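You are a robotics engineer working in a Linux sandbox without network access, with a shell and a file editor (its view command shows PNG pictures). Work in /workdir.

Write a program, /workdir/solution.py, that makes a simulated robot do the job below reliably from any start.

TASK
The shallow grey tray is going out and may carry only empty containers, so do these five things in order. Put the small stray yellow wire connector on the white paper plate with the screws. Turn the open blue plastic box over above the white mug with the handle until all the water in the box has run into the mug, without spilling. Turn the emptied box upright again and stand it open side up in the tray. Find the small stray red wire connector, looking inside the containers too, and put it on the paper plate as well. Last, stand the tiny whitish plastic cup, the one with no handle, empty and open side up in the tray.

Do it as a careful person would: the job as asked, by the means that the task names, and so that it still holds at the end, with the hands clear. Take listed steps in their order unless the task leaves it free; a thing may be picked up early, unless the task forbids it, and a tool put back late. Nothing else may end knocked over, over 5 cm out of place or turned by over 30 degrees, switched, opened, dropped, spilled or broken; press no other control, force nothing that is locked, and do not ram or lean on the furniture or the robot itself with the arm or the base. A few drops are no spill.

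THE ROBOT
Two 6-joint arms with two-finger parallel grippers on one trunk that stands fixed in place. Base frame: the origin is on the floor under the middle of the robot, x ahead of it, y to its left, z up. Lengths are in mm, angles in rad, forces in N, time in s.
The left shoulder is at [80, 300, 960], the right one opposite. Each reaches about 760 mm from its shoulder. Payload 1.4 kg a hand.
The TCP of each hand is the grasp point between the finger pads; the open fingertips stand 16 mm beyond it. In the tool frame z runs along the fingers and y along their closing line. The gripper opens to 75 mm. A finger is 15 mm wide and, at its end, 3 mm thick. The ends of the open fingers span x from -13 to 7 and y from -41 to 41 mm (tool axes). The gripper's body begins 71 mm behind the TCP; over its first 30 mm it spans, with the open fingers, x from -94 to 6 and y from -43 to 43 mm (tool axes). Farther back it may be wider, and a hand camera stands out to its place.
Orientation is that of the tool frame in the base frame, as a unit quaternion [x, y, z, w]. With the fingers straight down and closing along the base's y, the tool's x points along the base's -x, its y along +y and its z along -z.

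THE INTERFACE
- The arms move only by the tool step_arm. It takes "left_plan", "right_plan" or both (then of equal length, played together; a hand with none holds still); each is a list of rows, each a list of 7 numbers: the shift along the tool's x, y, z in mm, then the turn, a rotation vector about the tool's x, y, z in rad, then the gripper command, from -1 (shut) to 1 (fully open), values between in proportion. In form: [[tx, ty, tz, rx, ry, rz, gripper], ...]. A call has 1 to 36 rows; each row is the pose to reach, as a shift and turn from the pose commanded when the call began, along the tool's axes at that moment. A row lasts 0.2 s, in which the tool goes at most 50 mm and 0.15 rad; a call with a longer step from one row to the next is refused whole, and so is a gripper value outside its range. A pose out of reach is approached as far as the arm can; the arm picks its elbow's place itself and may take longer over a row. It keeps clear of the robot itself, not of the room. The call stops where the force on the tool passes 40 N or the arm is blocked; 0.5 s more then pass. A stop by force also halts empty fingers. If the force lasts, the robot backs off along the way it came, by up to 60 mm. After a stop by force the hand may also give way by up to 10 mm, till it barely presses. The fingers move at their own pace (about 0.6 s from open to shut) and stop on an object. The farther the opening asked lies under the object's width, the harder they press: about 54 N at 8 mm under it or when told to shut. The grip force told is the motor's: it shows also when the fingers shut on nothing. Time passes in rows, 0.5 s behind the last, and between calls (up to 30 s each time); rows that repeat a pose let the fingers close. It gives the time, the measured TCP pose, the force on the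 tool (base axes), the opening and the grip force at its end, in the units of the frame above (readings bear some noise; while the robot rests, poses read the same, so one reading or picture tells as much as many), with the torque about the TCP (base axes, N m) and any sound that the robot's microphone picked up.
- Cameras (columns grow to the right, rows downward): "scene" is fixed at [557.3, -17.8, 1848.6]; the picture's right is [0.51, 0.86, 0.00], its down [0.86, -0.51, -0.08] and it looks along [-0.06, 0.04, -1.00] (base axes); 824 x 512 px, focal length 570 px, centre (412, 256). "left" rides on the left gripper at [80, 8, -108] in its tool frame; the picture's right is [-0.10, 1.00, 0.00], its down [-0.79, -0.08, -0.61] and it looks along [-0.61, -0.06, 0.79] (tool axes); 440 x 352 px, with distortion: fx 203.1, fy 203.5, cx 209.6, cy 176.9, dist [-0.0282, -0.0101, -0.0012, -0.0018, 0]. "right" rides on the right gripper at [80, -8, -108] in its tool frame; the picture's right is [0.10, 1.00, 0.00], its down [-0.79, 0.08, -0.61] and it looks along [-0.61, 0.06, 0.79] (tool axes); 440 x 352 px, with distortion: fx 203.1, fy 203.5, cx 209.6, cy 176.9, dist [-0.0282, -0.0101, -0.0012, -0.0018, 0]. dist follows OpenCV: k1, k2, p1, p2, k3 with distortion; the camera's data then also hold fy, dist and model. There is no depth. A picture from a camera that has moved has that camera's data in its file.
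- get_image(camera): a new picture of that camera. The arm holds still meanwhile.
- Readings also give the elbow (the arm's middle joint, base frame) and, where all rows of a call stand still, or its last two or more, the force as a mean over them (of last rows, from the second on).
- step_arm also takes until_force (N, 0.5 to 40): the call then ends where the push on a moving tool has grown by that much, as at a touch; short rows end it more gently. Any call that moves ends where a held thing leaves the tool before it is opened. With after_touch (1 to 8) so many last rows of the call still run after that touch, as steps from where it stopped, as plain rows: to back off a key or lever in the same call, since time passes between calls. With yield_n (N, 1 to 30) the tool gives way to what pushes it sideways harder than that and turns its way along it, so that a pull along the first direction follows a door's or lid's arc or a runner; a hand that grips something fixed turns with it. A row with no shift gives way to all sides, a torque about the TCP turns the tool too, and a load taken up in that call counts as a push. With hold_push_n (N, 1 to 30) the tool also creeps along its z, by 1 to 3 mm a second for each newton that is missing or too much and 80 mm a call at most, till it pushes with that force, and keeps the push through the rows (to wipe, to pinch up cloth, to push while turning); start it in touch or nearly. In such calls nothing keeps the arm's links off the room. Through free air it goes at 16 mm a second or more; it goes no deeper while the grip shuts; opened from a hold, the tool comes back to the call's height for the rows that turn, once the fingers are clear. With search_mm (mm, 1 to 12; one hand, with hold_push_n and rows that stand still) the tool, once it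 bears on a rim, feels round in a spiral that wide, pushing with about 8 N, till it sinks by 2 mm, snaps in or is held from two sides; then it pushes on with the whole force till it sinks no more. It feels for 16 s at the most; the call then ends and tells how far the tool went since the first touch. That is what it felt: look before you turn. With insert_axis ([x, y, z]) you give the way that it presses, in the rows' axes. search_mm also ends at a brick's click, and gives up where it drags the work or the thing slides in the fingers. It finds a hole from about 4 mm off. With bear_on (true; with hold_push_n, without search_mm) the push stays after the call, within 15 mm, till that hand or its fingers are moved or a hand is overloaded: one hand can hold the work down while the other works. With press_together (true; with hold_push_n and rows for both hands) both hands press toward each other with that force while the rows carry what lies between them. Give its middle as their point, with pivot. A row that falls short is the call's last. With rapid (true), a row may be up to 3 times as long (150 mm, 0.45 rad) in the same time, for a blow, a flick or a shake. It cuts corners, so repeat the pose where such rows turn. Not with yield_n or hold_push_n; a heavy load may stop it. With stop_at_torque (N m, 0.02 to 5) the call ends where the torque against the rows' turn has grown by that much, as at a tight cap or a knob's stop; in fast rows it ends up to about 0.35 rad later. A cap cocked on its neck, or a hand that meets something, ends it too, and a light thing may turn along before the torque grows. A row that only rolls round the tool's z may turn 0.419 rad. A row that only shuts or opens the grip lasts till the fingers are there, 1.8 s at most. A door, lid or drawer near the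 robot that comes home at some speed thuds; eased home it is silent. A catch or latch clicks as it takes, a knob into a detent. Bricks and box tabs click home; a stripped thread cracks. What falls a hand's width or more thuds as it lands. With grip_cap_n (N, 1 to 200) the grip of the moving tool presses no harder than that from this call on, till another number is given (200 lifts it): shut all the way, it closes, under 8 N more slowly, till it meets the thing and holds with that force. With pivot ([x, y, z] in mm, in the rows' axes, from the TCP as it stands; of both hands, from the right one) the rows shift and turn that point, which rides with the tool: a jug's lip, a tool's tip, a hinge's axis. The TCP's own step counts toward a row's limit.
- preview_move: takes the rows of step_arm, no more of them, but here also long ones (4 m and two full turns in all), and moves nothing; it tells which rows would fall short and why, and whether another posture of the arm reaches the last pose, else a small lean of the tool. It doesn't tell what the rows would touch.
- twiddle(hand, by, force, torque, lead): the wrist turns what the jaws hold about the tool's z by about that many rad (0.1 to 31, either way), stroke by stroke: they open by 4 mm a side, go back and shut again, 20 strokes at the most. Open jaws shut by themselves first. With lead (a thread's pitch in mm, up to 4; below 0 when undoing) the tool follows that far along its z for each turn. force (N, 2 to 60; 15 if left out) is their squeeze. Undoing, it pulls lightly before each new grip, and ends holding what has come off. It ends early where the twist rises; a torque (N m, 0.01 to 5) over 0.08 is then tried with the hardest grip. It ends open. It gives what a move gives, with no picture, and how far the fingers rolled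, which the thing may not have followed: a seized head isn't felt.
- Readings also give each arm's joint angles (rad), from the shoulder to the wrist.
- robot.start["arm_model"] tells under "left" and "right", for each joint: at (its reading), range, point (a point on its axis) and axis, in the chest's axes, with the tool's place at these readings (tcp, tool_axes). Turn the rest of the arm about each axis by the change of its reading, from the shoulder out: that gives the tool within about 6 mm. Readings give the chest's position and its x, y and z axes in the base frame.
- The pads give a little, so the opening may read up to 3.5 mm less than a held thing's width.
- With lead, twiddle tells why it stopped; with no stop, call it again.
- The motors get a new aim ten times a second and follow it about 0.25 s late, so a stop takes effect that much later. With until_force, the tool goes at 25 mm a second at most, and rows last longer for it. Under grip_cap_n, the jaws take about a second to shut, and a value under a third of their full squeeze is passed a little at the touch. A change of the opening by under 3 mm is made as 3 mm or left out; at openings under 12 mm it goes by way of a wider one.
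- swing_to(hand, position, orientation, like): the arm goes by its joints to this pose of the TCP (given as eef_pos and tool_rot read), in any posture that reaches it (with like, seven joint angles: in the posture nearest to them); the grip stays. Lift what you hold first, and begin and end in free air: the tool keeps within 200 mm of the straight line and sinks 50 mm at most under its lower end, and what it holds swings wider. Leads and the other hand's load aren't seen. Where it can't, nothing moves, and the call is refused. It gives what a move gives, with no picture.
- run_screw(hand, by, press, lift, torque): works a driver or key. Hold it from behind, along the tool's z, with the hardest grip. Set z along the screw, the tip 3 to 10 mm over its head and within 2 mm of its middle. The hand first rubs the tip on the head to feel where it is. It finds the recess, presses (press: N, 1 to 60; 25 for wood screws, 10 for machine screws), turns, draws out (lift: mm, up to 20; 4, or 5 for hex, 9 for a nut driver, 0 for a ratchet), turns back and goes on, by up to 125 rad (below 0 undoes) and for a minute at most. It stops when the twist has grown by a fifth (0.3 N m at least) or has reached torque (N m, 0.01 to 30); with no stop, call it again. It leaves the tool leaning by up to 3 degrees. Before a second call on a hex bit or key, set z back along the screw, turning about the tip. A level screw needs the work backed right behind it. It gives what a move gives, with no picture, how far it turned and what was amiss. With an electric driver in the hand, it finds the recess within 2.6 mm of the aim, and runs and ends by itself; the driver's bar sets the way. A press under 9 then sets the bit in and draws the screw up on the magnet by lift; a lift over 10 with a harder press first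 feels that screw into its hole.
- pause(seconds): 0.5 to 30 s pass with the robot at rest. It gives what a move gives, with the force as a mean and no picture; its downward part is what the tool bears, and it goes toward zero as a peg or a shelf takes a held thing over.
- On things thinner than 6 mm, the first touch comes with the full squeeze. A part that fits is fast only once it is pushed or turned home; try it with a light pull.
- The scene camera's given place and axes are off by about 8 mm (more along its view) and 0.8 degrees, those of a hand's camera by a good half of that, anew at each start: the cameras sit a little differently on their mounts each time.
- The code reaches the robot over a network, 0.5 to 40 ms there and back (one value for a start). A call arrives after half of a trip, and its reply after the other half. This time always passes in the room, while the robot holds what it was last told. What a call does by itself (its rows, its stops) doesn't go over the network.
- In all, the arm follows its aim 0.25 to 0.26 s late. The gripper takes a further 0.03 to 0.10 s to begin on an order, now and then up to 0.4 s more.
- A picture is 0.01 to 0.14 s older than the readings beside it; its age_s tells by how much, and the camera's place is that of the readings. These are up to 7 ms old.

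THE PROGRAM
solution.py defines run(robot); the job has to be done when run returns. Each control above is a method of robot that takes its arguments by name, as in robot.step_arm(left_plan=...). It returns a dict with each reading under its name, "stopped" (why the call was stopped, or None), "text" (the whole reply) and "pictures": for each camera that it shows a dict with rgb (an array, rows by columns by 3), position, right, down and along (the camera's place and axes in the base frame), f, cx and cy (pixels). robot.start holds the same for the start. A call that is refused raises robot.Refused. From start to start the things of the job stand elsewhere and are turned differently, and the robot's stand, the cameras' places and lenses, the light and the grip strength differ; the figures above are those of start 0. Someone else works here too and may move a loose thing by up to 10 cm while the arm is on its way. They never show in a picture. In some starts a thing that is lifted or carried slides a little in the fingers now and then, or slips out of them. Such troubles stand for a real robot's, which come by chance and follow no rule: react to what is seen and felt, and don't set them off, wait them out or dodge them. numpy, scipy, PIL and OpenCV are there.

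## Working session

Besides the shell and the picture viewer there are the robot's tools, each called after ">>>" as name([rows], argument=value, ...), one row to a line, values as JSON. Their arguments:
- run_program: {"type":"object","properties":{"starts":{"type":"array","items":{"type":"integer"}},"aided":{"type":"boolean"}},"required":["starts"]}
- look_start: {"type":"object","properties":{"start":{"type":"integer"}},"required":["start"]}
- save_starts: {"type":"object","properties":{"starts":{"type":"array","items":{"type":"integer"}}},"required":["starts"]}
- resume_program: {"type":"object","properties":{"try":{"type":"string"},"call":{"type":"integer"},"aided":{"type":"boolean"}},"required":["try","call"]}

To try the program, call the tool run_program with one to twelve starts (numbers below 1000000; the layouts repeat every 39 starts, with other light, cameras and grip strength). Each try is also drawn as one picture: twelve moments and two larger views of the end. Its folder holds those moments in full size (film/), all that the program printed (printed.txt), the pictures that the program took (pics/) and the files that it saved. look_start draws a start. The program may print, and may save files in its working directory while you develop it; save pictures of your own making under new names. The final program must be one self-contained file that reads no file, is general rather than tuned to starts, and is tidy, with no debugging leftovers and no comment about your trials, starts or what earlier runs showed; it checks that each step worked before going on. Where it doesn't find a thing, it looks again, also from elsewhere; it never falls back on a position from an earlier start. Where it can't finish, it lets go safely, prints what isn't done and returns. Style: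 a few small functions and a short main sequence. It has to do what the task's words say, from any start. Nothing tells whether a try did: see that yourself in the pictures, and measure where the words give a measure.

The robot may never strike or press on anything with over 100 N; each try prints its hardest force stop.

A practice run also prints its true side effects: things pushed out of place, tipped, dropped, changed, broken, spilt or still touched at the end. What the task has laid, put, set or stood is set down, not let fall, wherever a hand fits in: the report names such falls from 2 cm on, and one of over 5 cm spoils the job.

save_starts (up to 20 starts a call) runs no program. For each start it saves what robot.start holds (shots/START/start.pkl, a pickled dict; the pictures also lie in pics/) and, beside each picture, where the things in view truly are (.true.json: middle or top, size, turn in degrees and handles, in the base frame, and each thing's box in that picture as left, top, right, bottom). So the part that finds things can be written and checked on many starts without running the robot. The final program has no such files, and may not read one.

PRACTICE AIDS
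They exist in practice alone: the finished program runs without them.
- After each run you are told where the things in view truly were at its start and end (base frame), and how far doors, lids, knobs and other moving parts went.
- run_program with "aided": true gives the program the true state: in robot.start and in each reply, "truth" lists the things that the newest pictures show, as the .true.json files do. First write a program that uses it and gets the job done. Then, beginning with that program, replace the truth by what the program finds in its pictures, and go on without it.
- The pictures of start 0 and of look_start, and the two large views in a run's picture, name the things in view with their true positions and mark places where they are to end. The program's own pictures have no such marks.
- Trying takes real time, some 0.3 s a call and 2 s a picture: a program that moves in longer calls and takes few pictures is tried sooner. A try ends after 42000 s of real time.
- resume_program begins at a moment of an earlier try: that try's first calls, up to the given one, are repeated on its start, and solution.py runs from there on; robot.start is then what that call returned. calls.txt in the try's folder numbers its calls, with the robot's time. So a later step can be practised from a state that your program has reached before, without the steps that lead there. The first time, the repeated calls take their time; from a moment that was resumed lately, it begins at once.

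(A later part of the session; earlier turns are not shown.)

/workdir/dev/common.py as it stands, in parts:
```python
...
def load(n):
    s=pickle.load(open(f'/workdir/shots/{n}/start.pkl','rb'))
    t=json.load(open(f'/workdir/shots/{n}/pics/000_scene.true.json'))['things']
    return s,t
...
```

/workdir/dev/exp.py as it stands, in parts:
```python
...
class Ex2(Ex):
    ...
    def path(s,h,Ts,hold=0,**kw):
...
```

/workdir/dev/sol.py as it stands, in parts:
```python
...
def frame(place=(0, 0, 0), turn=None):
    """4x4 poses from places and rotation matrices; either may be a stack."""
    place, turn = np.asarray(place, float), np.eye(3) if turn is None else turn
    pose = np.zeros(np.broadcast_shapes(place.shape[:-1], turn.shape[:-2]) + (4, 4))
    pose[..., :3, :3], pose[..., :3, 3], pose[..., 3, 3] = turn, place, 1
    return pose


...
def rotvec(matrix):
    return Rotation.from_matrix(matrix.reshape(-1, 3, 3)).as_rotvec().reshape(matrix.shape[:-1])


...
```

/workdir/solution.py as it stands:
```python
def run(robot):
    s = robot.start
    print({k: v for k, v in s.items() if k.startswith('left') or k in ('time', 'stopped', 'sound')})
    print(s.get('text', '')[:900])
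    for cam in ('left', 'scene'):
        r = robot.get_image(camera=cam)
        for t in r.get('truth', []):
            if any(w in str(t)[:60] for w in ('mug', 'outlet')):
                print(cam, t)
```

```bash
cd /workdir; cp solution.py dev/probe_stub.py; cp out/solution_v6.py solution.py; cat dev/harness.py dev/hooks.py dev/replay.py dev/rp.py; ls runs/031_start7026; sed -n 980,1110p solution.py
```

```text
import pickle,time,traceback,functools,re
import numpy as np
import sol
from truth import true_things
np.set_printoptions(precision=1,suppress=True,linewidth=200)
LOG=[]; STATE={}
class Tap:
    def __init__(s,robot): s._r=robot; s.start=robot.start; s.Refused=robot.Refused; LOG.append(('start',{},robot.start))
    def __getattr__(s,k):
        f=getattr(s._r,k)
        def call(**kw):
            r=f(**kw); LOG.append((k,kw,r)); STATE['n']=STATE.get('n',0)+1
            if 'time' in r: STATE['t']=r['time']
            if 'truth' in r: STATE['truth']=r['truth']
            odd=[l for l in r['text'].split('\n') if not re.match(r'(time|left|right|chest|taken)[_ :]?',l) or 'reach' in l]
            if odd or r.get('stopped'): say('  !',r.get('stopped'),odd,show=odd!=['heard: thud'])
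            return r
        return call
TXT=[]
def say(*a,show=False):
    line=' '.join(map(str,('%d %.0f'%(STATE.get('n',0),STATE.get('t',0)),*a))); TXT.append(line)
    if show: print(line)
def mark(kind,**kw): LOG.append(('mark',kind,kw))
def wrap(owner,name,after):
    f=getattr(owner,name)
    @functools.wraps(f)
    def g(*a,**k):
        r=f(*a,**k); after(r,*a,**k); return r
    setattr(owner,name,g)
def install():
    import hooks; hooks.install(sol,wrap,say,mark,STATE,LOG)
def run(robot,main=None):
    t0=time.time(); LOG.clear(); STATE.clear(); TXT.clear(); sol.print=lambda *a: say(*a,show=True)
    if not getattr(sol,'_hooked',0): install(); sol._hooked=1
    if hasattr(sol,'quiet'): sol.print=sol.quiet
    try: (main or sol.run)(Tap(robot))
    except StopIteration: pass
    except Exception: traceback.print_exc(limit=-4)
    say('real %.0f'%(time.time()-t0),show=True); open('trace.txt','w').write('\n'.join(TXT)+'\n'); pickle.dump(LOG,open('log.pkl','wb'))
import numpy as np,copy
def install(S,wrap,say,mark,STATE,LOG):
    def r1(a,n=0): return '('+' '.join('%.*f'%(n,x) for x in a)+')'
    wrap(S,'track',lambda r,*a,**k: STATE.update(ev=r))
    wrap(S,'refine',lambda r,*a,**k: STATE.update(match=r[1]))
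    wrap(S,'fit_connector',lambda r,*a,**k: STATE.update(match=r[1],lies=r[2]))
    wrap(S,'search',lambda r,*a,**k: STATE.update(score=r[0]))
    wrap(S,'find_spot',lambda r,*a,**k: STATE.update(score=r[0],match=None))
    f2=lambda m: '-' if m is None else '%.2f'%m
    old=S.Arm.locate
    def locate(arm,view,bench):
        q=arm.q; T=arm.drift.pose(q); k=len(arm.drift.q); r=old(arm,view,bench); e=S.gap(T,arm.drift.pose(q)); ev=STATE['ev']; view.pose=arm.pose@arm.mount
        say(' look',arm.side[0],round(ev),r1(e[:3],1),'%.1f'%np.degrees(S.norm(e[3:])),'w',arm.width,'REJECTED'*(k==len(arm.drift.q)),show='orient' in mode)
        mark('look',side=arm.side,tool=arm.drift.pose(q),cam=view.pose.copy(),things=dict(bench.things),load=arm.load,held=arm.held,width=arm.width,q=q,ev=ev,n=STATE.get('n'),truth=STATE.get('truth'),white=bench.white,mount=arm.mount,lying=set(bench.lying),de=e)
        return r
    S.Arm.locate=locate
    oldg=S.Arm.gauge
    def gauge(arm,view,th):
        h=arm.held; r=oldg(arm,view,th)
        if arm.load in S.LOOKS:
            e=S.gap(h,arm.held); say('  gauge',f2(STATE['match']),r1(e[:3],1),r1(np.degrees(e[3:]),1),'tilt %.0f'%np.degrees(S.tilt(arm.pose@arm.held)))
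            mark('gauge',side=arm.side,tool=arm.pose,cam=arm.pose@arm.mount,things=dict(STATE['bench'].things),load=arm.load,held=arm.held,before=h,width=arm.width,n=STATE.get('n'),mount=arm.mount,match=STATE['match'])
        return r
    S.Arm.gauge=gauge
    old2=S.Bench.check
    def check(b,view,name,**k):
        p=b.things[name]; STATE['lies']=False
        try: return old2(b,view,name,**k)
        finally:
            e=S.gap(p,b.things[name]); say('  check',name,f2(STATE['match']),r1(e[:2],1),'%.1f'%np.degrees(e[5]),'LIES'*STATE['lies']); mark('check',name=name,match=STATE['match'],e=e,n=STATE.get('n'))
    S.Bench.check=check
    oldf=S.Bench.find
    def find(b,view,name):
        p=b.things.get(name); STATE['match']=None; r=oldf(b,view,name); d=0 if p is None or not r else S.norm(S.gap(p,b.things[name])[:2])
        STATE.setdefault('finds',[]).append('%s %.2f/%s%s%s'%(name[:3],STATE['score'],f2(STATE['match']),'' if r else ' UNSEEN',' MOVED %.0f'%d if d>3 else '')); mark('find',name=name,ok=r,score=STATE['score'],match=STATE['match'],d=d,n=STATE.get('n')); return r
    S.Bench.find=find
    wrap(S.Bench,'sameness',lambda r,b,view,name: STATE['same'].append(name[:3]+' '+f2(r)))
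    oldw=S.Bench.watch
    def watch(b,arm):
        STATE['same']=[]
        try: return oldw(b,arm)
        finally: say(' watch',', '.join(sorted(STATE['same']))); mark('watch',n=STATE.get('n'),side=arm.side,q=arm.q,tool=arm.pose,load=arm.load,held=arm.held,width=arm.width,things=dict(b.things),cam=b.ground.pose)
    S.Bench.watch=watch
    olds=S.Bench.survey
    def survey(b,*a):
        STATE['bench']=b; STATE['finds']=[]; olds(b,*a); say('SURVEY',', '.join(STATE['finds']),'blue %.2f'%b.box_blueness() if 'box' in b.things else '')
        mark('survey',things=dict(b.things),n=STATE.get('n'),cam=b.view.pose,white=b.white,truth=STATE.get('truth'),screws=b.screws)
    S.Bench.survey=survey
    wrap(S.Arm,'slide',lambda r,arm,goal,*a,**k: say(' slide',r1(S.gap(goal,arm.pose)[:3],1),'F',r1(LOG[-1][2][arm.side+'_ft_force'])))
    wrap(S.Arm,'fingers',lambda r,arm,*a,**k: say(' fingers',a,arm.width,LOG[-1][2][arm.side+'_gripper_force']))
    oldp=S.pick
    def pick(plan,name,bench):
        h=plan.hold; say('PICK',name,plan.arm.side,'%.1f'%plan.cost,None if h is None else r1(np.degrees([np.arctan2(-h[0,1],h[1,1]),np.arcsin(h[2,0]),np.arcsin(h[2,1])])),'open',plan.grip.opening); return oldp(plan,name,bench)
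    S.pick=pick
    import os
    mode=open('/workdir/dev/MODE').read().split() if os.path.exists('/workdir/dev/MODE') else []
    if 'drop' in mode:
        oldsw=S.Arm.sweep; done=set(); rng=np.random.default_rng()
        def sweep(arm,joints,pace=1.0):
            b=STATE.get('bench')
            if arm.load in mode and arm.load not in done and len(joints)==41 and (arm.load!='box' or b.pours):
                done.add(arm.load); k=int(rng.integers(1,34)); oldsw(arm,joints[:k],pace); say('DROP',arm.load,r1((arm.pose@arm.held)[:3,3]),show=True)
                load,arm.load=arm.load,None; arm.fingers(min(75,arm.width+14)); arm.load=load; arm.fingers(0,arm.grip.force)
            return oldsw(arm,joints,pace)
        S.Arm.sweep=sweep
    if 'lift' in mode:
        oldr=S.Arm.rise; done=set(); rng=np.random.default_rng()
        def rise(arm,height):
            if arm.load in mode and arm.load not in done:
                done.add(arm.load); h=rng.uniform(22,38); oldr(arm,h); say('DROP',arm.load,'%.0f'%h,show=True)
                load,arm.load=arm.load,None; arm.fingers(min(75,arm.width+14)); oldr(arm,height-h); arm.load=load; arm.fingers(0,arm.grip.force)
            return oldr(arm,height)
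        S.Arm.rise=rise
    if 'orient' in mode:
        oldprep=S.prepare
        def prepare(robot):
            oldprep(robot); raise StopIteration
        S.prepare=prepare
    if 'short' in mode:
        oldm=S.move
        def move(arms,name,bench):
            if name!='yellow': raise StopIteration
            return oldm(arms,name,bench)
        S.move=move
    if 'quiet' in mode:
        seen=set()
        def quiet(m): say(m,show=m not in seen); seen.add(m)
        S.quiet=quiet
"""replays the calibration of a self-contained run from its saved pictures"""
import sys,glob,json,pickle,numpy as np,cv2,sol as S
np.set_printoptions(precision=1,suppress=True,linewidth=200)
def pic(f):
    d=json.load(open(f[:-3]+'json')); d['rgb']=cv2.imread(f)[...,::-1].copy(); return d
class Rob:
    def __init__(s,run,start):
        s.start=start; s.files={c:[f for f in sorted(glob.glob(f'/workdir/runs/{run}/pics/*_{c}.png')) if '/000_' not in f] for c in ('left','right','scene')}
    def get_image(s,camera): return {'pictures':{camera:pic(s.files[camera].pop(0))}}
def calibrate(run,start):
    rob=Rob(run,start); arms=[S.Arm(rob,s) for s in ('left','right')]; firsts=[]
    for arm in arms:
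        views=[arm.picture() for _ in range(3)]
        for v in views[1:]: v.pose=views[0].pose
        arm.mount=S.find_mount(views,arm.width); firsts.append(views[0])
    return S.Bench(rob),arms,firsts
if __name__=='__main__':
    run=sys.argv[1]; start=pickle.load(open(f'/workdir/shots/{run.split("start")[1]}/start.pkl','rb'))
    b,arms,firsts=calibrate(run,start)
    for arm,v in zip(arms,firsts):
        tool=arm.pose; v.pose=tool@arm.mount; S.cover_hand(v,tool,arm.width)
        for doubt in (14,22)*4:
            v.pose=tool@arm.mount; ev=S.track(v,b.ground,b.things,tool[:3,3],doubt); e=S.gap(tool,v.pose@S.inv(arm.mount))
            print(arm.side,doubt,round(ev),e[:3],np.degrees(e[3:]))
import json,cv2,numpy as np,sys
import sol as S
def pic(path):
    d=json.load(open(path+'.json')); d['rgb']=cv2.imread(path+'.png')[...,::-1].copy(); return d
class Rob:
    def __init__(s,p): s.p=p
    def get_image(s,camera): return {'pictures':{'scene':s.p}}
def bench(path): 
    return S.Bench(Rob(pic(path)))
if __name__=='__main__':
    b=bench(sys.argv[1]); print({n:p[:2,3].round().tolist() for n,p in b.things.items()}, b.white)
    v=S.View(pic(sys.argv[1])); v.pose=b.ground.pose
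    print(S.search(v,'can',S.tints(v.rgb,b.white),S.without(b.things,'can'))[0])
    for p in sys.argv[2:]:
        b.robot.p=pic(p); b.survey([]); print({n:p[:2,3].round().tolist() for n,p in b.things.items()},b.unseen)
calls.txt
film
film.png
log.pkl
pics
printed.txt
solution.py
trace.txt
    def picture(self):
        """A picture from this hand's camera, posed in the tool frame."""
        view = View(self.robot.get_image(camera=self.side)['pictures'][self.side])
        view.pose = inv(self.read) @ view.pose if self.mount is None else self.mount
        return view

    def seated(self, held):
        """The nearest pose of the load that the pads allow: slid along them and turned about the closing line."""
        return nudged(self.seat, gap(self.seat, held) * [1, 0, 1, 0, 1, 0])

    def gauge(self, view, bench):
        """Measures from a picture, posed in the tool frame, how a container has slid in the fingers."""
        view = view.only(tints(view.rgb, bench.white)['blue']) if self.load == 'box' else view
        around = {name: inv(self.pose) @ pose for name, pose in bench.things.items()}
        last, fits = self.seated(self.held), []
        for turn in (None, 0, -0.1, 0.1):
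            held = last
            if turn is not None:
                held = refine(view, self.load, frame(turn=about('y', turn)) @ last, around, [6, 0, 6, 0, 0.05, 0], WIDE)[0]
            held, match = refine(view, self.load, held, around, [1.5, 0.8, 1.5, 0.012, 0.025, 0.012])
            slide = gap(last, held)
            fits.append(((match or 0) - DOUBT[self.load] * np.hypot(norm(slide[:3]), 60 * norm(slide[3:])), held))
        match, held = max(fits, key=lambda fit: fit[0])
        self.held = held if match > 0.15 else self.held

    def locate(self, view, bench):
        """Learns from its picture where the hand truly is. The farther off a match puts it, the more evidence is needed."""
        tool, known = self.pose, self.drift.likeness(self.q).max(initial=0) > 0.3
        view.pose = tool @ self.mount
        cover_hand(view, tool, self.width)
        if self.load:
            view.cover(apply(tool @ self.held, SHAPES[self.load].skin()), 6)
        for doubt in SEARCHES[0 if known else 1 if len(self.drift.q) else 2:]:
            view.pose = tool @ self.mount
            evidence, seen = track(view, bench.ground, bench.things, tool[:3, 3], doubt), view.pose @ inv(self.mount)
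            if evidence > min(28 + 3.2 * norm(gap(tool, seen) * np.repeat([1, 240], 3)), 110):
                self.drift.learn(self.q, seen)
                break

    def look(self, bench):
        """Learns from a new picture where the hand and its load truly are, and gives the picture, posed there."""
        view = self.picture()
        if self.load in DOUBT:
            self.gauge(view, bench)
        self.locate(view, bench)
        view.pose = self.pose @ self.mount
        return view

    def look_out(self, swing, bench):
        """Looks from high above the bench, with the arm swung inward by an angle."""
        self.go(self.drift.pose(np.r_[swing, PARKED[1:]]), bench.things)
        return self.look(bench)

    def orient(self, bench):
        """Finds out, before the hand goes near anything, where it truly is: two pictures have to agree."""
        for swing in (0.3, 0.6, 0.1, 0.45, 0, 0.8):
            before = copy.copy(self.drift)
            self.look_out(swing, bench)
            if len(self.drift.q) > len(before.q) > 0:
                if norm(gap(before.pose(self.q), self.pose)[:3]) < 15:
                    return
                self.drift = Drift(self.link)
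        raise Failed(f'the {self.side} hand cannot tell where it is')


def prepare(robot):
    """Moves the arms out of the scene camera's way, takes in the bench and calibrates both hands."""
    arms = [Arm(robot, side) for side in ('left', 'right')]
    for arm in arms:
        q, views = arm.q, [arm.picture()]
        for share in (0.5, 1):
            arm.sweep(q + np.array([[share - 0.25], [share]]) * (PARKED - q))
            views.append(arm.picture())
        arm.mount = find_mount(views, arm.width)
    bench = Bench(robot)
    for arm in arms:
        arm.orient(bench)
        arm.go(arm.drift.pose(PARKED), bench.things)
    return bench, arms


# ---------------------------------------------------------------- choosing grips, places and the pour

DOWN = np.diag([-1.0, 1.0, -1.0])
HOVER = 65.0                        # the hand comes straight down from this far above a grip, and goes up as far
ALL_ROUND = range(0, 360, 15)

# A grip brings the tool point `pad` to one of the thing's `points`. Of the turns, leans and rolls (degrees) the lean
# `ideal` is liked best. The fingers come `opening` wide, press with `force`, and must stop within `widths`.
Grip = namedtuple('Grip', 'points pad turns leans rolls ideal opening force widths')
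STANDING = Grip([(0, 0, 15), (0, 0, 18)], (-1, 0, 7), ALL_ROUND, range(-36, 1, 4), (0,), -20, 25, 15, (6, 22))
TIGHT = {'leans': range(-54, 25, 6), 'rolls': (-24, -12, 0, 12, 24)}        # more to choose from, for a thing in a tight place
BY_THE_TIP = STANDING._replace(points=[(0, 0, 20), (3, 0, 20), (-3, 0, 20), (0, 3, 20), (0, -3, 20)], pad=(-1, 0, 11),
                               opening=18, **TIGHT)
LYING = Grip([(-2, 0, z) for z in (6, 7.5, 9)], (0, 0, 12), (0, -15, 15, 180, 165, 195), range(-45, 46, 5), (-8, 0, 8),
             -10, 26, 15, (6, 24))
LENGTHWISE = LYING._replace(points=[(0, 0, z) for z in (6, 7.5, 9)], turns=(90, 80, 100, 270, 260, 280),
                            opening=38, widths=(6, 30))
LAID = frame((0, 0, 14), DOWN @ about('y', -0.55)) @ frame((0, 0, -12))      # the hold in which those two grips let go
RIM = Grip([(0, 0, 31)], (-6, 0, -1), ALL_ROUND, range(-36, 9, 6), (-11, 0, 11), -15, 69, 5, (42, 60))
ACROSS = Grip([(x, 0, 45) for x in (0, -15, 15)], (-4, 0, 0), (0, 180), range(-50, 1, 10), (0,), -20, OPEN, 200, (50, 62))
END_WALL = Grip([(x, 0, 56) for x in (-46, 46)], (2, 0, 5), (90, 270), range(-45, 16, 10), (0,), -25, 28, 200, (0.8, 14))
GRIPS = {'box': [ACROSS], 'cup': [RIM, RIM._replace(**TIGHT)], **dict.fromkeys(CONNECTORS, [STANDING, BY_THE_TIP])}


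def combinations(*lists):
    return [column.ravel() for column in np.meshgrid(*lists, indexing='ij')]


def strain(slack, least=0.01):
    """The cost of working near a joint's limit."""
    return np.where(slack < least, np.inf, 4 * ramp(slack, 0.18, 0) ** 2)


def crowding(room, least, enough):
    """The cost of working near other things."""
    return np.where(room < least, np.inf, 3 * ramp(room, enough, least) ** 2)


def reach_cost(arm, name, tools, opening, things):
    """The cost of coming straight down to these tool poses, opened round a thing, and of going up again."""
    cost = strain(np.min([arm.slack(shifted(tools, rise * UP)) for rise in (0, HOVER / 2, HOVER)], 0))
    fit, points = np.isfinite(cost), hand_points(opening)
    tips, body = points[:, 2] > -22, points[:, 2] < -69
    for part, near, least, enough in ((tips, things, 1, 6), (~tips & ~body, without(things, name), 4, 16), (body, things, 6, 20)):
        room = [clearance(apply(shifted(tools[fit], rise * UP), points[part]), near) for rise in (0, 12, 30, HOVER)]
        cost[fit] += crowding(np.min(room, 0), least, enough)
    cost[fit] += crowding(clearance(apply(shifted(tools[fit], 12 * UP), points[tips]), without(things, name, 'cup')), 1, 12)
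    cost[fit] += crowding(clearance(apply(shifted(tools[fit], HOVER * UP), points), things), 7, 20)
    read = arm.link.forward(arm.drift.joints(tools[fit], exact=False))  # the robot's own guard goes by readings and an open hand
    cost[fit] += crowding(from_trunk(apply(read, hand_points(OPEN))).min(-1), 2, 12)
```

```bash
cd /workdir/dev; cat > t.py <<'EOF'
import json,numpy as np,sol as S
np.set_printoptions(precision=1,suppress=True,linewidth=200)
def cam(f):
    d=json.load(open(f)); return S.frame(d['position'],np.array([d['right'],d['down'],d['along']]).T)
import pickle
st=json.load(open('/workdir/runs/032_start7039/pics/000_left.json')); print(st)
c0=cam('/workdir/runs/032_start7039/pics/096_left.json')
from scipy.spatial.transform import Rotation as R
t0=S.frame([533.4,61.1,881.5],R.from_quat([-0.081,0.945,0.059,0.312]).as_matrix())
m=S.inv(t0)@c0
for n in ('075','078','080','083','085','088','090','096'):
    t=cam(f'/workdir/runs/032_start7039/pics/{n}_left.json')@S.inv(m)
    print(n,t[:3,3],np.degrees(S.rotvec(t[:3,:3]@t0[:3,:3].T)))
EOF
python3 t.py; diff <(cat /workdir/src/[0-9]*.py) /workdir/solution.py && echo src-same; cat /workdir/runs/031_start7026/solution.py; grep -n "gauge\|look" /workdir/runs/031_start7026/trace.txt | sed -n 12,40p; ls /workdir/runs/*/log.pkl | wc -l;  ls -d /workdir/runs/*/log.pkl | cut -d/ -f4 | cut -c1-3 | sort | uniq -c
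```

```text
{'position': [319.8, 307.8, 998.2], 'right': [0.106, 0.9943, 0.0069], 'down': [0.7837, -0.0878, 0.6149], 'along': [0.612, -0.0597, -0.7886], 'f': 203.1, 'cx': 209.6, 'cy': 176.9, 'fy': 203.5, 'dist': [-0.0282, -0.0101, -0.0012, -0.0018, 0], 'model': 'radial', 'age_s': 0.044}
075 [519.8 215.4 838.6] [ 7.4 -8.4 36.9]
078 [540.3  61.  890.5] [ 0.7 -8.8 -0.7]
080 [542.6  49.1 902.3] [-14.1   4.3   5.1]
083 [545.8  47.9 904.1] [-29.6  16.3  11.4]
085 [554.9  51.8 904.6] [-46.5  27.6  17.2]
088 [570.4  60.6 917. ] [-63.2  37.1  21.6]
090 [585.7  74.3 924.6] [-82.2  47.   24.3]
096 [533.4  61.1 881.5] [-0.  0. -0.]
src-same
import sys; sys.path.insert(0,'/workdir/dev')
from harness import run
37:60 105   gauge 0.48 (-1.4 -0.5 -0.2) (0.2 -2.2 0.1) tilt 3
38:60 105  look l 140 (0.1 -0.3 -0.2) 0.0 w 56.4 
40:64 115   gauge 0.51 (-0.6 0.7 0.5) (-0.4 -0.2 -0.4) tilt 0
41:64 115  look l 125 (-3.7 -2.2 -1.3) 1.3 w 56.4 
43:66 119   gauge 0.61 (-0.1 -0.0 -0.2) (-0.1 -0.2 0.3) tilt 18
44:66 119  look l 136 (0.7 -2.1 0.6) 0.1 w 56.4 
46:68 124   gauge 0.68 (0.3 -0.3 -0.1) (0.3 0.2 0.1) tilt 38
47:68 124  look l 167 (0.1 -0.7 0.1) 0.2 w 56.4 
48:70 128   gauge 0.64 (0.1 -0.2 -0.1) (0.1 -0.1 0.1) tilt 57
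49:70 128  look l 147 (0.8 0.3 -1.1) 0.6 w 56.4 
50:72 133   gauge 0.63 (0.4 0.2 -0.1) (-0.3 0.3 -0.2) tilt 77
51:72 133  look l 116 (-0.0 0.1 -0.0) 0.4 w 56.4 
52:74 137   gauge 0.62 (0.3 0.3 0.0) (-0.4 0.3 0.0) tilt 96
53:74 137  look l 124 (-1.4 -0.9 0.9) 0.5 w 56.3 
54:78 153   gauge 0.53 (-0.8 0.0 0.7) (0.2 -0.2 -0.4) tilt 1
55:78 153  look l 128 (0.1 1.1 -0.4) 0.2 w 56.3 
57:81 157   gauge 0.61 (2.7 -0.5 0.5) (-0.1 3.8 0.5) tilt 4
58:81 157  look l 70 (2.8 -1.4 -1.2) 0.9 w 56.3 
61:84 160   gauge 0.63 (-1.0 -0.4 0.4) (0.1 -0.5 0.1) tilt 1
62:84 160  look l 73 (1.3 0.2 0.1) 0.3 w 56.3 
70:92 181  look r 141 (0.2 -2.9 -2.3) 0.7 w 24.6 
73:94 184  look r 177 (0.4 -0.3 0.5) 0.3 w 24.6 
78:99 192  look r 144 (0.2 0.1 0.0) 0.2 w 13.0 
80:102 197  look r 159 (1.7 -1.8 0.6) 0.2 w 13.0 
83:105 201  look r 207 (0.9 -0.2 -0.6) 0.3 w 13.0 
91:113 222  look r 251 (-0.2 -0.7 -1.0) 0.9 w 68.6 
94:115 224  look r 222 (0.5 0.4 0.4) 0.4 w 68.6 
99:119 231   gauge 0.37 (0.2 0.7 1.0) (-0.9 0.7 -0.3) tilt 2
100:119 231  look r 219 (0.0 0.2 -0.1) 0.1 w 51.8 
91
      1 003
      1 004
      1 005
      1 006
      2 007
      1 008
      3 009
     12 010
     12 011
      8 021
     10 022
      3 024
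     10 026
      8 027
      6 030
     12 031
```

```bash
cd /workdir/dev; python3 build.py; cat MODE 2>/dev/null; cat > /workdir/dev/stub.py <<'EOF'
import sys; sys.path.insert(0,'/workdir/dev')
from harness import run
EOF
cp stub.py /workdir/solution.py; cat truth.py; sed -n 1,330p /workdir/solution.py | head -5; sed -n 1,60p ../src/10_base.py
```

```text
from sol import *
def true_things(t):
    out={}
    for x in t:
        n=x['name']
        if 'foot_top_z' not in x: continue
        p=frame([*x['centre'][:2],x['foot_top_z'][0]],about('z',np.radians(x.get('yaw',0))))
        if n=='fixings tray': out['tray']=p
        if n=='paper plate': out['plate']=p
        if n=='single outlet box': out['box']=p@frame(turn=about('z',np.pi/2))
        if n=='mug': out['mug']=p@frame([-19,0,0]); out['handle']=p@frame([37,0,0])
        if n=='small cup': out['cup']=p
        if n=='drink can': out['can']=p
    cons=[x for x in t if x['name']=='wire connector']
    for x in cons:
        p=frame([*x['centre'][:2],x['foot_top_z'][0]],about('z',np.radians(x.get('yaw',0))))
        out['red' if 'cup' in out and norm(p[:2,3]-out['cup'][:2,3])<30 else 'yellow']=p
    return out
def draw(view,things,sc=2,names=None,im=None,col=(0,255,0)):
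    if im is None: im=cv2.resize(view.rgb,None,fx=sc,fy=sc,interpolation=cv2.INTER_CUBIC)
    for n,p in things.items():
        if names and n not in names: continue
        for u in (view.project(outline(view,n,p,things)[0])+.5)*sc-.5: cv2.circle(im,(int(round(u[0])),int(round(u[1]))),0,col,-1)
    return im
def true_scene(view,things):
    for sc in((5,3,2,1.2),(1.5,.8,.4),(.8,.4,.2)):
        P=[outline(view,n,things[n],things) for n in('tray','plate','box','mug','cup') if n in things]
        piv=np.array([500,0,760.]); cue=EdgeCue(view,*[np.concatenate(p) for p in zip(*P)],piv)
        ch=align([cue],[20,20,20,.02,.02,.02],sc); D=nudged(frame(piv),ch)@frame(-piv); view.pose=inv(D)@view.pose
    return view
import sys; sys.path.insert(0,'/workdir/dev')
from harness import run
"""Readies the grey tray: both stray connectors go on the paper plate, the box's water into the mug, and the
empty box and cup upright into the tray.

The program surveys the bench from above, does the first step that the survey does not show as done, and surveys
again. Close to the work, the hands' cameras tell where hand and things truly are. Lengths are in mm, angles in rad,
and poses are 4x4 matrices in the base frame.
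"""
import copy
from collections import namedtuple

import cv2
import numpy as np
from scipy.optimize import least_squares
from scipy.spatial.transform import Rotation

BENCH = 747.0                       # height of the bench top
UP = np.array([0.0, 0.0, 1.0])
RNG = np.random.default_rng(0)


class Failed(Exception):
    """A step did not work."""


# ---------------------------------------------------------------- geometry

def frame(place=(0, 0, 0), turn=None):
    """4x4 poses from places and rotation matrices; either may be a stack."""
    place, turn = np.asarray(place, float), np.eye(3) if turn is None else turn
    pose = np.zeros(np.broadcast_shapes(place.shape[:-1], turn.shape[:-2]) + (4, 4))
    pose[..., :3, :3], pose[..., :3, 3], pose[..., 3, 3] = turn, place, 1
    return pose


def spin(vector):
    """Rotation matrices from rotation vectors."""
    vector = np.asarray(vector, float)
    return Rotation.from_rotvec(vector.reshape(-1, 3)).as_matrix().reshape(vector.shape + (3,))


def about(axis, angle):
    return spin(np.multiply.outer(angle, np.eye(3)['xyz'.index(axis)]))


def rotvec(matrix):
    return Rotation.from_matrix(matrix.reshape(-1, 3, 3)).as_rotvec().reshape(matrix.shape[:-1])


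def inv(pose):
    return np.linalg.inv(pose)


def norm(vector):
    return np.linalg.norm(vector, axis=-1)


def unit(vector):
    return vector / (norm(vector)[..., None] + 1e-9)
```

>>> run_program(starts=[7039,7051,7052,7056,7058,7059,7060,7061,7062,7063,7064,7065], aided=true)

```text
start 7039: the program ran to its end; ended at 258 s after 135 calls; force stops 0; side effects: none; picture: runs/036_start7039/film.png
truly, at the start (base frame, mm): wire connector middle [424.0, -28.0, 764.0], turned 135.0 degrees; paper plate middle [610.0, -192.0, 757.0], turned 135.0 degrees; single outlet box middle [515.0, 206.0, 782.0], turned -41.0 degrees; mug middle [584.0, 71.0, 795.0], turned -83.0 degrees; fixings tray middle [424.0, -28.0, 767.0], turned 135.0 degrees; wire connector middle [299.0, -232.0, 764.0], turned 135.0 degrees; small cup middle [299.0, -232.0, 763.0], turned 135.0 degrees; drink can middle [393.0, -235.0, 808.0], turned 150.0 degrees; cleated plank top middle [451.0, -289.0, 719.0], turned 135.0 degrees; work glove middle [155.0, -270.0, 754.0]; wooden stake middle [499.0, -431.0, 755.0], turned 141.0 degrees; wooden stake middle [405.0, -514.0, 755.0], turned 138.0 degrees; wood screw middle [559.0, -215.0, 756.0], turned 135.0 degrees; layout sheet middle [660.0, 325.0, 748.0], its own corners [[831.0, 365.0, 748.0], [664.0, 501.0, 745.0], [488.0, 284.0, 748.0], [656.0, 148.0, 744.0]], 100% lying open; wood screw middle [579.0, -187.0, 756.0], turned 125.0 degrees; wood screw middle [603.0, -234.0, 756.0], turned 150.0 degrees
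truly, at the end (base frame, mm): wire connector middle [616.0, -146.0, 765.0], turned 31.0 degrees; paper plate middle [610.0, -192.0, 757.0], turned 135.0 degrees; single outlet box middle [395.0, 0.0, 786.0], turned -47.0 degrees; mug middle [585.0, 73.0, 795.0], turned -83.0 degrees; fixings tray middle [424.0, -28.0, 767.0], turned 135.0 degrees; wire connector middle [580.0, -146.0, 765.0], turned 72.0 degrees; small cup middle [460.0, -51.0, 767.0], turned -163.0 degrees; wooden stake middle [405.0, -514.0, 755.0], turned 138.0 degrees; cleated plank top middle [451.0, -289.0, 719.0], turned 135.0 degrees; wooden stake middle [499.0, -431.0, 755.0], turned 141.0 degrees
135 258 The job is done.
135 258 real 1350

start 7051: the program ran to its end; ended at 256 s after 133 calls; force stops 0; side effects: none; picture: runs/036_start7051/film.png
truly, at the start (base frame, mm): wire connector middle [424.0, 42.0, 764.0], turned 135.0 degrees; paper plate middle [610.0, -122.0, 757.0], turned 135.0 degrees; single outlet box middle [537.0, 269.0, 782.0], turned 21.0 degrees; mug middle [593.0, 138.0, 795.0], turned -113.0 degrees; fixings tray middle [424.0, 42.0, 767.0], turned 135.0 degrees; wire connector middle [299.0, -161.0, 764.0], turned 135.0 degrees; small cup middle [299.0, -161.0, 763.0], turned 135.0 degrees; drink can middle [393.0, -164.0, 808.0], turned 150.0 degrees; wooden stake middle [499.0, -360.0, 755.0], turned 141.0 degrees; cleated plank top middle [451.0, -218.0, 719.0], turned 135.0 degrees; wooden stake middle [405.0, -443.0, 755.0], turned 138.0 degrees; wood screw middle [559.0, -144.0, 756.0], turned 135.0 degrees; wood screw middle [603.0, -163.0, 756.0], turned 150.0 degrees; wood screw middle [579.0, -117.0, 756.0],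 turned 125.0 degrees; work glove middle [155.0, -199.0, 754.0]; wood screw middle [624.0, -136.0, 756.0], turned 140.0 degrees
truly, at the end (base frame, mm): wire connector middle [608.0, -77.0, 765.0], turned 135.0 degrees; paper plate middle [610.0, -122.0, 757.0], turned 135.0 degrees; single outlet box middle [393.0, 73.0, 786.0], turned 133.0 degrees; mug middle [593.0, 138.0, 795.0], turned -113.0 degrees; fixings tray middle [424.0, 42.0, 767.0], turned 135.0 degrees; wire connector middle [601.0, -184.0, 765.0], turned 60.0 degrees; small cup middle [442.0, 2.0, 767.0], turned 136.0 degrees; wooden stake middle [405.0, -443.0, 755.0], turned 138.0 degrees
133 256 The job is done.
133 256 real 1432

start 7052: the program ran to its end; ended at 247 s after 123 calls; force stops 0; side effects: none; picture: runs/036_start7052/film.png
truly, at the start (base frame, mm): wire connector middle [424.0, 42.0, 764.0], turned 135.0 degrees; paper plate middle [610.0, -122.0, 757.0], turned 135.0 degrees; single outlet box middle [525.0, 257.0, 782.0], turned 96.0 degrees; mug middle [583.0, 136.0, 795.0], turned -158.0 degrees; fixings tray middle [424.0, 42.0, 767.0], turned 135.0 degrees; wire connector middle [299.0, -161.0, 764.0], turned 135.0 degrees; small cup middle [299.0, -161.0, 763.0], turned 135.0 degrees; drink can middle [393.0, -164.0, 808.0], turned 150.0 degrees; wooden stake middle [499.0, -360.0, 755.0], turned 141.0 degrees; cleated plank top middle [451.0, -218.0, 719.0], turned 135.0 degrees; wooden stake middle [405.0, -443.0, 755.0], turned 138.0 degrees; wood screw middle [559.0, -144.0, 756.0], turned 135.0 degrees; wood screw middle [603.0, -163.0, 756.0], turned 150.0 degrees; wood screw middle [579.0, -117.0, 756.0], turned 125.0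 degrees; work glove middle [155.0, -199.0, 754.0]; wood screw middle [624.0, -136.0, 756.0], turned 140.0 degrees
truly, at the end (base frame, mm): wire connector middle [619.0, -77.0, 765.0], turned -163.0 degrees; paper plate middle [610.0, -122.0, 757.0], turned 135.0 degrees; single outlet box middle [394.0, 68.0, 786.0], turned 134.0 degrees; mug middle [583.0, 136.0, 795.0], turned -158.0 degrees; fixings tray middle [424.0, 42.0, 767.0], turned 135.0 degrees; wire connector middle [601.0, -182.0, 765.0], turned 60.0 degrees; small cup middle [452.0, 1.0, 767.0], turned 136.0 degrees; wooden stake middle [405.0, -443.0, 755.0], turned 138.0 degrees; cleated plank top middle [451.0, -218.0, 719.0], turned 135.0 degrees
123 246 The job is done.
123 246 real 1376

start 7056: the program ran to its end; ended at 261 s after 130 calls; force stops 0; side effects: none; picture: runs/036_start7056/film.png
truly, at the start (base frame, mm): wire connector middle [424.0, 42.0, 764.0], turned 135.0 degrees; paper plate middle [610.0, -122.0, 757.0], turned 135.0 degrees; single outlet box middle [489.0, 224.0, 782.0], turned 31.0 degrees; mug middle [562.0, 127.0, 795.0], turned -130.0 degrees; fixings tray middle [424.0, 42.0, 767.0], turned 135.0 degrees; wire connector middle [299.0, -161.0, 764.0], turned 135.0 degrees; small cup middle [299.0, -161.0, 763.0], turned 135.0 degrees; drink can middle [393.0, -164.0, 808.0], turned 150.0 degrees; wooden stake middle [499.0, -360.0, 755.0], turned 141.0 degrees; cleated plank top middle [451.0, -218.0, 719.0], turned 135.0 degrees; wooden stake middle [405.0, -443.0, 755.0], turned 138.0 degrees; wood screw middle [559.0, -144.0, 756.0], turned 135.0 degrees; wood screw middle [603.0, -163.0, 756.0], turned 150.0 degrees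; wood screw middle [579.0, -117.0, 756.0], turned 125.0 degrees; work glove middle [155.0, -199.0, 754.0]; wood screw middle [624.0, -136.0, 756.0], turned 140.0 degrees
truly, at the end (base frame, mm): wire connector middle [580.0, -75.0, 765.0], turned -164.0 degrees; paper plate middle [610.0, -122.0, 757.0], turned 135.0 degrees; single outlet box middle [394.0, 72.0, 786.0], turned 134.0 degrees; mug middle [562.0, 127.0, 795.0], turned -130.0 degrees; fixings tray middle [424.0, 42.0, 767.0], turned 135.0 degrees; wire connector middle [556.0, -126.0, 765.0], turned 106.0 degrees; small cup middle [446.0, 6.0, 767.0], turned -61.0 degrees; wooden stake middle [405.0, -443.0, 755.0], turned 138.0 degrees; cleated plank top middle [451.0, -218.0, 719.0], turned 135.0 degrees
130 261 The job is done.
130 261 real 1398

start 7058: the program ran to its end; ended at 254 s after 130 calls; force stops 0; side effects: none; picture: runs/036_start7058/film.png
truly, at the start (base frame, mm): wire connector middle [460.0, 78.0, 764.0], turned 135.0 degrees; paper plate middle [645.0, -86.0, 757.0], turned 135.0 degrees; single outlet box middle [572.0, 331.0, 783.0], turned -113.0 degrees; mug middle [604.0, 156.0, 795.0], turned -54.0 degrees; fixings tray middle [460.0, 78.0, 767.0], turned 135.0 degrees; wire connector middle [334.0, -126.0, 764.0], turned 135.0 degrees; small cup middle [334.0, -126.0, 763.0], turned 135.0 degrees; wooden stake middle [440.0, -408.0, 755.0], turned 138.0 degrees; cleated plank top middle [487.0, -183.0, 719.0], turned 135.0 degrees; wooden stake middle [535.0, -325.0, 755.0], turned 141.0 degrees; drink can middle [428.0, -128.0, 808.0], turned 150.0 degrees; work glove middle [191.0, -164.0, 754.0]; wood screw middle [594.0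, -109.0, 756.0], turned 135.0 degrees; wood screw middle [639.0, -128.0, 756.0], turned 150.0 degrees; wood screw middle [614.0, -81.0, 756.0], turned 125.0 degrees; layout sheet middle [695.0, 431.0, 748.0], its own corners [[867.0, 471.0, 748.0], [699.0, 607.0, 745.0], [523.0, 390.0, 747.0], [691.0, 254.0, 744.0]], 100% lying open
truly, at the end (base frame, mm): wire connector middle [597.0, -86.0, 765.0], turned 180.0 degrees; paper plate middle [645.0, -86.0, 757.0], turned 135.0 degrees; single outlet box middle [424.0, 111.0, 786.0], turned -45.0 degrees; mug middle [604.0, 156.0, 795.0], turned -54.0 degrees; fixings tray middle [460.0, 78.0, 767.0], turned 135.0 degrees; wire connector middle [637.0, -148.0, 765.0], turned 62.0 degrees; small cup middle [467.0, 44.0, 767.0], turned 134.0 degrees; wooden stake middle [440.0, -408.0, 755.0], turned 138.0 degrees; work glove middle [23.0, -393.0, 754.0]
130 254 The job is done.
130 254 real 1461

start 7059: the program ran to its end; ended at 251 s after 132 calls; force stops 0; side effects: none; picture: runs/036_start7059/film.png
truly, at the start (base frame, mm): wire connector middle [460.0, 7.0, 764.0], turned 135.0 degrees; paper plate middle [645.0, -157.0, 757.0], turned 135.0 degrees; single outlet box middle [535.0, 207.0, 782.0], turned -79.0 degrees; mug middle [587.0, 77.0, 795.0], turned 140.0 degrees; fixings tray middle [460.0, 7.0, 767.0], turned 135.0 degrees; wire connector middle [334.0, -196.0, 764.0], turned 135.0 degrees; small cup middle [334.0, -196.0, 763.0], turned 135.0 degrees; drink can middle [428.0, -199.0, 808.0], turned 150.0 degrees; cleated plank top middle [487.0, -254.0, 719.0], turned 135.0 degrees; wooden stake middle [535.0, -396.0, 755.0], turned 141.0 degrees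; wooden stake middle [440.0, -478.0, 755.0], turned 138.0 degrees; work glove middle [191.0, -235.0, 754.0]; wood screw middle [594.0, -180.0, 756.0], turned 135.0 degrees; wood screw middle [639.0, -199.0, 756.0], turned 150.0 degrees; wood screw middle [614.0, -152.0, 756.0], turned 125.0 degrees; wood screw middle [659.0, -171.0, 756.0], turned 140.0 degrees
truly, at the end (base frame, mm): wire connector middle [605.0, -167.0, 765.0], turned 165.0 degrees; paper plate middle [645.0, -157.0, 757.0], turned 135.0 degrees; single outlet box middle [426.0, 30.0, 786.0], turned -45.0 degrees; mug middle [587.0, 77.0, 795.0], turned 140.0 degrees; fixings tray middle [460.0, 7.0, 767.0], turned 135.0 degrees; wire connector middle [634.0, -216.0, 765.0], turned 61.0 degrees; small cup middle [486.0, -33.0, 767.0], turned -179.0 degrees; wooden stake middle [440.0, -478.0, 755.0], turned 138.0 degrees; cleated plank top middle [487.0, -254.0, 719.0], turned 135.0 degrees
132 251 The job is done.
132 251 real 1416

start 7060: the program ran to its end; ended at 287 s after 143 calls; force stops 0; side effects: none; picture: runs/036_start7060/film.png
truly, at the start (base frame, mm): wire connector middle [460.0, 7.0, 764.0], turned 135.0 degrees; paper plate middle [645.0, -157.0, 757.0], turned 135.0 degrees; single outlet box middle [564.0, 185.0, 782.0], turned 157.0 degrees; mug middle [608.0, 85.0, 795.0], turned -133.0 degrees; fixings tray middle [460.0, 7.0, 767.0], turned 135.0 degrees; wire connector middle [334.0, -196.0, 764.0], turned 135.0 degrees; small cup middle [334.0, -196.0, 763.0], turned 135.0 degrees; drink can middle [428.0, -199.0, 808.0], turned 150.0 degrees; cleated plank top middle [487.0, -254.0, 719.0], turned 135.0 degrees; wooden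 stake middle [535.0, -396.0, 755.0], turned 141.0 degrees; wooden stake middle [440.0, -478.0, 755.0], turned 138.0 degrees; work glove middle [191.0, -235.0, 754.0]; wood screw middle [594.0, -180.0, 756.0], turned 135.0 degrees; wood screw middle [639.0, -199.0, 756.0], turned 150.0 degrees; wood screw middle [614.0, -152.0, 756.0], turned 125.0 degrees; wood screw middle [659.0, -171.0, 756.0], turned 140.0 degrees
truly, at the end (base frame, mm): wire connector middle [612.0, -113.0, 765.0], turned 120.0 degrees; paper plate middle [645.0, -157.0, 757.0], turned 135.0 degrees; single outlet box middle [423.0, 38.0, 786.0], turned 133.0 degrees; mug middle [608.0, 85.0, 795.0], turned -133.0 degrees; fixings tray middle [460.0, 7.0, 767.0], turned 135.0 degrees; wire connector middle [594.0, -157.0, 765.0], turned 90.0 degrees; small cup middle [475.0, -22.0, 767.0], turned -76.0 degrees; wooden stake middle [440.0, -478.0, 755.0], turned 138.0 degrees; work glove middle [23.0, -464.0, 754.0]; cleated plank top middle [487.0, -254.0, 719.0], turned 135.0 degrees
143 287 The job is done.
143 287 real 1443

start 7061: the program ran to its end; ended at 286 s after 150 calls; force stops 0; side effects: none; picture: runs/036_start7061/film.png
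truly, at the start (base frame, mm): wire connector middle [495.0, 42.0, 764.0], turned 135.0 degrees; paper plate middle [680.0, -122.0, 757.0], turned 135.0 degrees; single outlet box middle [580.0, 287.0, 782.0], turned -176.0 degrees; mug middle [672.0, 151.0, 795.0], turned -42.0 degrees; fixings tray middle [495.0, 42.0, 767.0], turned 135.0 degrees; wire connector middle [370.0, -161.0, 764.0], turned 135.0 degrees; small cup middle [370.0, -161.0, 763.0], turned 135.0 degrees; cleated plank top middle [522.0, -218.0, 719.0], turned 135.0 degrees; drink can middle [463.0, -164.0, 808.0], turned 150.0 degrees; wooden stake middle [476.0, -443.0, 755.0], turned 138.0 degrees; wooden stake middle [570.0, -360.0, 755.0], turned 141.0 degrees; work glove middle [226.0, -199.0, 754.0]; wood screw middle [629.0, -144.0, 756.0], turned 135.0 degrees; wood screw middle [674.0, -163.0, 756.0], turned 150.0 degrees; wood screw middle [650.0, -117.0, 756.0], turned 125.0 degrees; wood screw middle [694.0, -136.0, 756.0], turned 140.0 degrees
truly, at the end (base frame, mm): wire connector middle [620.0, -114.0, 765.0], turned -179.0 degrees; paper plate middle [680.0, -122.0, 757.0], turned 135.0 degrees; single outlet box middle [458.0, 78.0, 786.0], turned 133.0 degrees; mug middle [672.0, 151.0, 795.0], turned -42.0 degrees; fixings tray middle [495.0, 42.0, 767.0], turned 135.0 degrees; wire connector middle [660.0, -183.0, 765.0], turned 179.0 degrees; small cup middle [518.0, -8.0, 767.0], turned -168.0 degrees; wooden stake middle [476.0, -443.0, 755.0], turned 138.0 degrees
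150 286 The job is done.
150 286 real 1559

start 7062: the program ran to its end; ended at 255 s after 127 calls; force stops 0; side effects: none; picture: runs/036_start7062/film.png
truly, at the start (base frame, mm): wire connector middle [424.0, 42.0, 764.0], turned 135.0 degrees; paper plate middle [610.0, -122.0, 757.0], turned 135.0 degrees; single outlet box middle [456.0, 192.0, 782.0], turned 23.0 degrees; mug middle [569.0, 118.0, 795.0], turned -166.0 degrees; fixings tray middle [424.0, 42.0, 767.0], turned 135.0 degrees; wire connector middle [299.0, -161.0, 764.0], turned 135.0 degrees; small cup middle [299.0, -161.0, 763.0], turned 135.0 degrees; drink can middle [393.0, -164.0, 808.0], turned 150.0 degrees; wooden stake middle [499.0, -360.0, 755.0], turned 141.0 degrees; cleated plank top middle [451.0, -218.0, 719.0], turned 135.0 degrees; wooden stake middle [405.0, -443.0, 755.0], turned 138.0 degrees; wood screw middle [559.0, -144.0, 756.0], turned 135.0 degrees; wood screw middle [603.0, -163.0, 756.0], turned 150.0 degrees; wood screw middle [579.0, -117.0, 756.0], turned 125.0 degrees; work glove middle [155.0, -199.0, 754.0]; wood screw middle [624.0, -136.0, 756.0], turned 140.0 degrees
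truly, at the end (base frame, mm): wire connector middle [616.0, -81.0, 765.0], turned 105.0 degrees; paper plate middle [610.0, -122.0, 757.0], turned 135.0 degrees; single outlet box middle [386.0, 78.0, 786.0], turned 135.0 degrees; mug middle [569.0, 118.0, 795.0], turned -166.0 degrees; fixings tray middle [424.0, 42.0, 767.0], turned 135.0 degrees; wire connector middle [598.0, -184.0, 765.0], turned 75.0 degrees; small cup middle [451.0, 1.0, 767.0], turned 136.0 degrees; wooden stake middle [405.0, -443.0, 755.0], turned 138.0 degrees; cleated plank top middle [451.0, -218.0, 719.0], turned 135.0 degrees; wooden stake middle [499.0, -360.0, 755.0], turned 141.0 degrees
127 255 The job is done.
127 255 real 1409

start 7063: the program ran to its end; ended at 263 s after 127 calls; force stops 0; side effects: none; picture: runs/036_start7063/film.png
truly, at the start (base frame, mm): wire connector middle [389.0, 7.0, 764.0], turned 135.0 degrees; paper plate middle [574.0, -157.0, 757.0], turned 135.0 degrees; single outlet box middle [404.0, 197.0, 782.0], turned -84.0 degrees; mug middle [534.0, 111.0, 795.0], turned 13.0 degrees; fixings tray middle [389.0, 7.0, 767.0], turned 135.0 degrees; wire connector middle [264.0, -196.0, 764.0], turned 135.0 degrees; small cup middle [264.0, -196.0, 763.0], turned 135.0 degrees; drink can middle [357.0, -199.0, 808.0], turned 150.0 degrees; wooden stake middle [464.0, -396.0, 755.0], turned 141.0 degrees; cleated plank top middle [416.0, -254.0, 719.0], turned 135.0 degrees; wooden stake middle [370.0, -478.0, 755.0], turned 138.0 degrees; wood screw middle [523.0, -180.0, 756.0], turned 135.0 degrees; wood screw middle [568.0, -199.0, 756.0], turned 150.0 degrees; wood screw middle [544.0, -152.0, 756.0], turned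 125.0 degrees; wood screw middle [588.0, -171.0, 756.0], turned 140.0 degrees; layout sheet middle [624.0, 360.0, 748.0], its own corners [[796.0, 400.0, 748.0], [628.0, 536.0, 745.0], [453.0, 320.0, 747.0], [620.0, 184.0, 744.0]], 100% lying open
truly, at the end (base frame, mm): wire connector middle [542.0, -113.0, 765.0], turned 61.0 degrees; paper plate middle [574.0, -157.0, 757.0], turned 135.0 degrees; single outlet box middle [359.0, 34.0, 786.0], turned 150.0 degrees; mug middle [534.0, 111.0, 795.0], turned 13.0 degrees; fixings tray middle [389.0, 7.0, 767.0], turned 135.0 degrees; wire connector middle [587.0, -112.0, 765.0], turned 47.0 degrees; small cup middle [415.0, -35.0, 767.0], turned -180.0 degrees; wooden stake middle [370.0, -478.0, 755.0], turned 138.0 degrees; cleated plank top middle [416.0, -254.0, 719.0], turned 135.0 degrees; wooden stake middle [464.0, -396.0, 755.0], turned 141.0 degrees; work glove middle [-48.0, -464.0, 754.0]
127 263 The job is done.
127 263 real 1444

start 7064: the program ran to its end; ended at 250 s after 130 calls; force stops 0; side effects: none; picture: runs/036_start7064/film.png
truly, at the start (base frame, mm): wire connector middle [460.0, 78.0, 764.0], turned 135.0 degrees; paper plate middle [645.0, -86.0, 757.0], turned 135.0 degrees; single outlet box middle [492.0, 250.0, 782.0], turned 33.0 degrees; mug middle [589.0, 153.0, 795.0], turned -128.0 degrees; fixings tray middle [460.0, 78.0, 767.0], turned 135.0 degrees; wire connector middle [334.0, -126.0, 764.0], turned 135.0 degrees; small cup middle [334.0, -126.0, 763.0], turned 135.0 degrees; wooden stake middle [440.0, -408.0, 755.0], turned 138.0 degrees; cleated plank top middle [487.0, -183.0, 719.0], turned 135.0 degrees; wooden stake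 middle [535.0, -325.0, 755.0], turned 141.0 degrees; drink can middle [428.0, -128.0, 808.0], turned 150.0 degrees; work glove middle [191.0, -164.0, 754.0]; wood screw middle [594.0, -109.0, 756.0], turned 135.0 degrees; wood screw middle [639.0, -128.0, 756.0], turned 150.0 degrees; wood screw middle [614.0, -81.0, 756.0], turned 125.0 degrees; layout sheet middle [695.0, 431.0, 748.0], its own corners [[867.0, 471.0, 748.0], [699.0, 607.0, 745.0], [523.0, 390.0, 747.0], [691.0, 254.0, 744.0]], 100% lying open
truly, at the end (base frame, mm): wire connector middle [592.0, -88.0, 765.0], turned 180.0 degrees; paper plate middle [645.0, -86.0, 757.0], turned 135.0 degrees; single outlet box middle [428.0, 107.0, 786.0], turned 134.0 degrees; mug middle [589.0, 153.0, 795.0], turned -128.0 degrees; fixings tray middle [460.0, 78.0, 767.0], turned 135.0 degrees; wire connector middle [629.0, -148.0, 765.0], turned -167.0 degrees; small cup middle [511.0, 54.0, 767.0], turned 178.0 degrees; wooden stake middle [440.0, -408.0, 755.0], turned 138.0 degrees
130 250 The job is done.
130 250 real 1428

start 7065: the program ran to its end; ended at 252 s after 122 calls; force stops 0; side effects: none; picture: runs/036_start7065/film.png
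truly, at the start (base frame, mm): wire connector middle [460.0, 78.0, 764.0], turned 135.0 degrees; paper plate middle [645.0, -86.0, 757.0], turned 135.0 degrees; single outlet box middle [538.0, 322.0, 782.0], turned -149.0 degrees; mug middle [598.0, 175.0, 795.0], turned -167.0 degrees; fixings tray middle [460.0, 78.0, 767.0], turned 135.0 degrees; wire connector middle [334.0, -126.0, 764.0], turned 135.0 degrees; small cup middle [334.0, -126.0, 763.0], turned 135.0 degrees; wooden stake middle [440.0, -408.0, 755.0], turned 138.0 degrees; cleated plank top middle [487.0, -183.0, 719.0], turned 135.0 degrees; wooden stake middle [535.0, -325.0, 755.0], turned 141.0 degrees; drink can middle [428.0, -128.0, 808.0], turned 150.0 degrees; work glove middle [191.0, -164.0, 754.0]; wood screw middle [594.0, -109.0, 756.0], turned 135.0 degrees; wood screw middle [639.0, -128.0, 756.0], turned 150.0 degrees; wood screw middle [614.0, -81.0, 756.0], turned 125.0 degrees; layout sheet middle [695.0, 431.0, 748.0], its own corners [[867.0, 471.0, 748.0], [699.0, 607.0, 745.0], [523.0, 390.0, 747.0], [691.0, 254.0, 744.0]], 100% lying open
truly, at the end (base frame, mm): wire connector middle [635.0, -147.0, 765.0], turned 121.0 degrees; paper plate middle [645.0, -86.0, 757.0], turned 135.0 degrees; single outlet box middle [427.0, 104.0, 786.0], turned -46.0 degrees; mug middle [598.0, 175.0, 795.0], turned -167.0 degrees; fixings tray middle [458.0, 76.0, 767.0], turned 135.0 degrees; wire connector middle [592.0, -86.0, 765.0], turned 76.0 degrees; small cup middle [472.0, 35.0, 767.0], turned 135.0 degrees; wooden stake middle [440.0, -408.0, 755.0], turned 138.0 degrees
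122 252 The job is done.
122 252 real 1440
```

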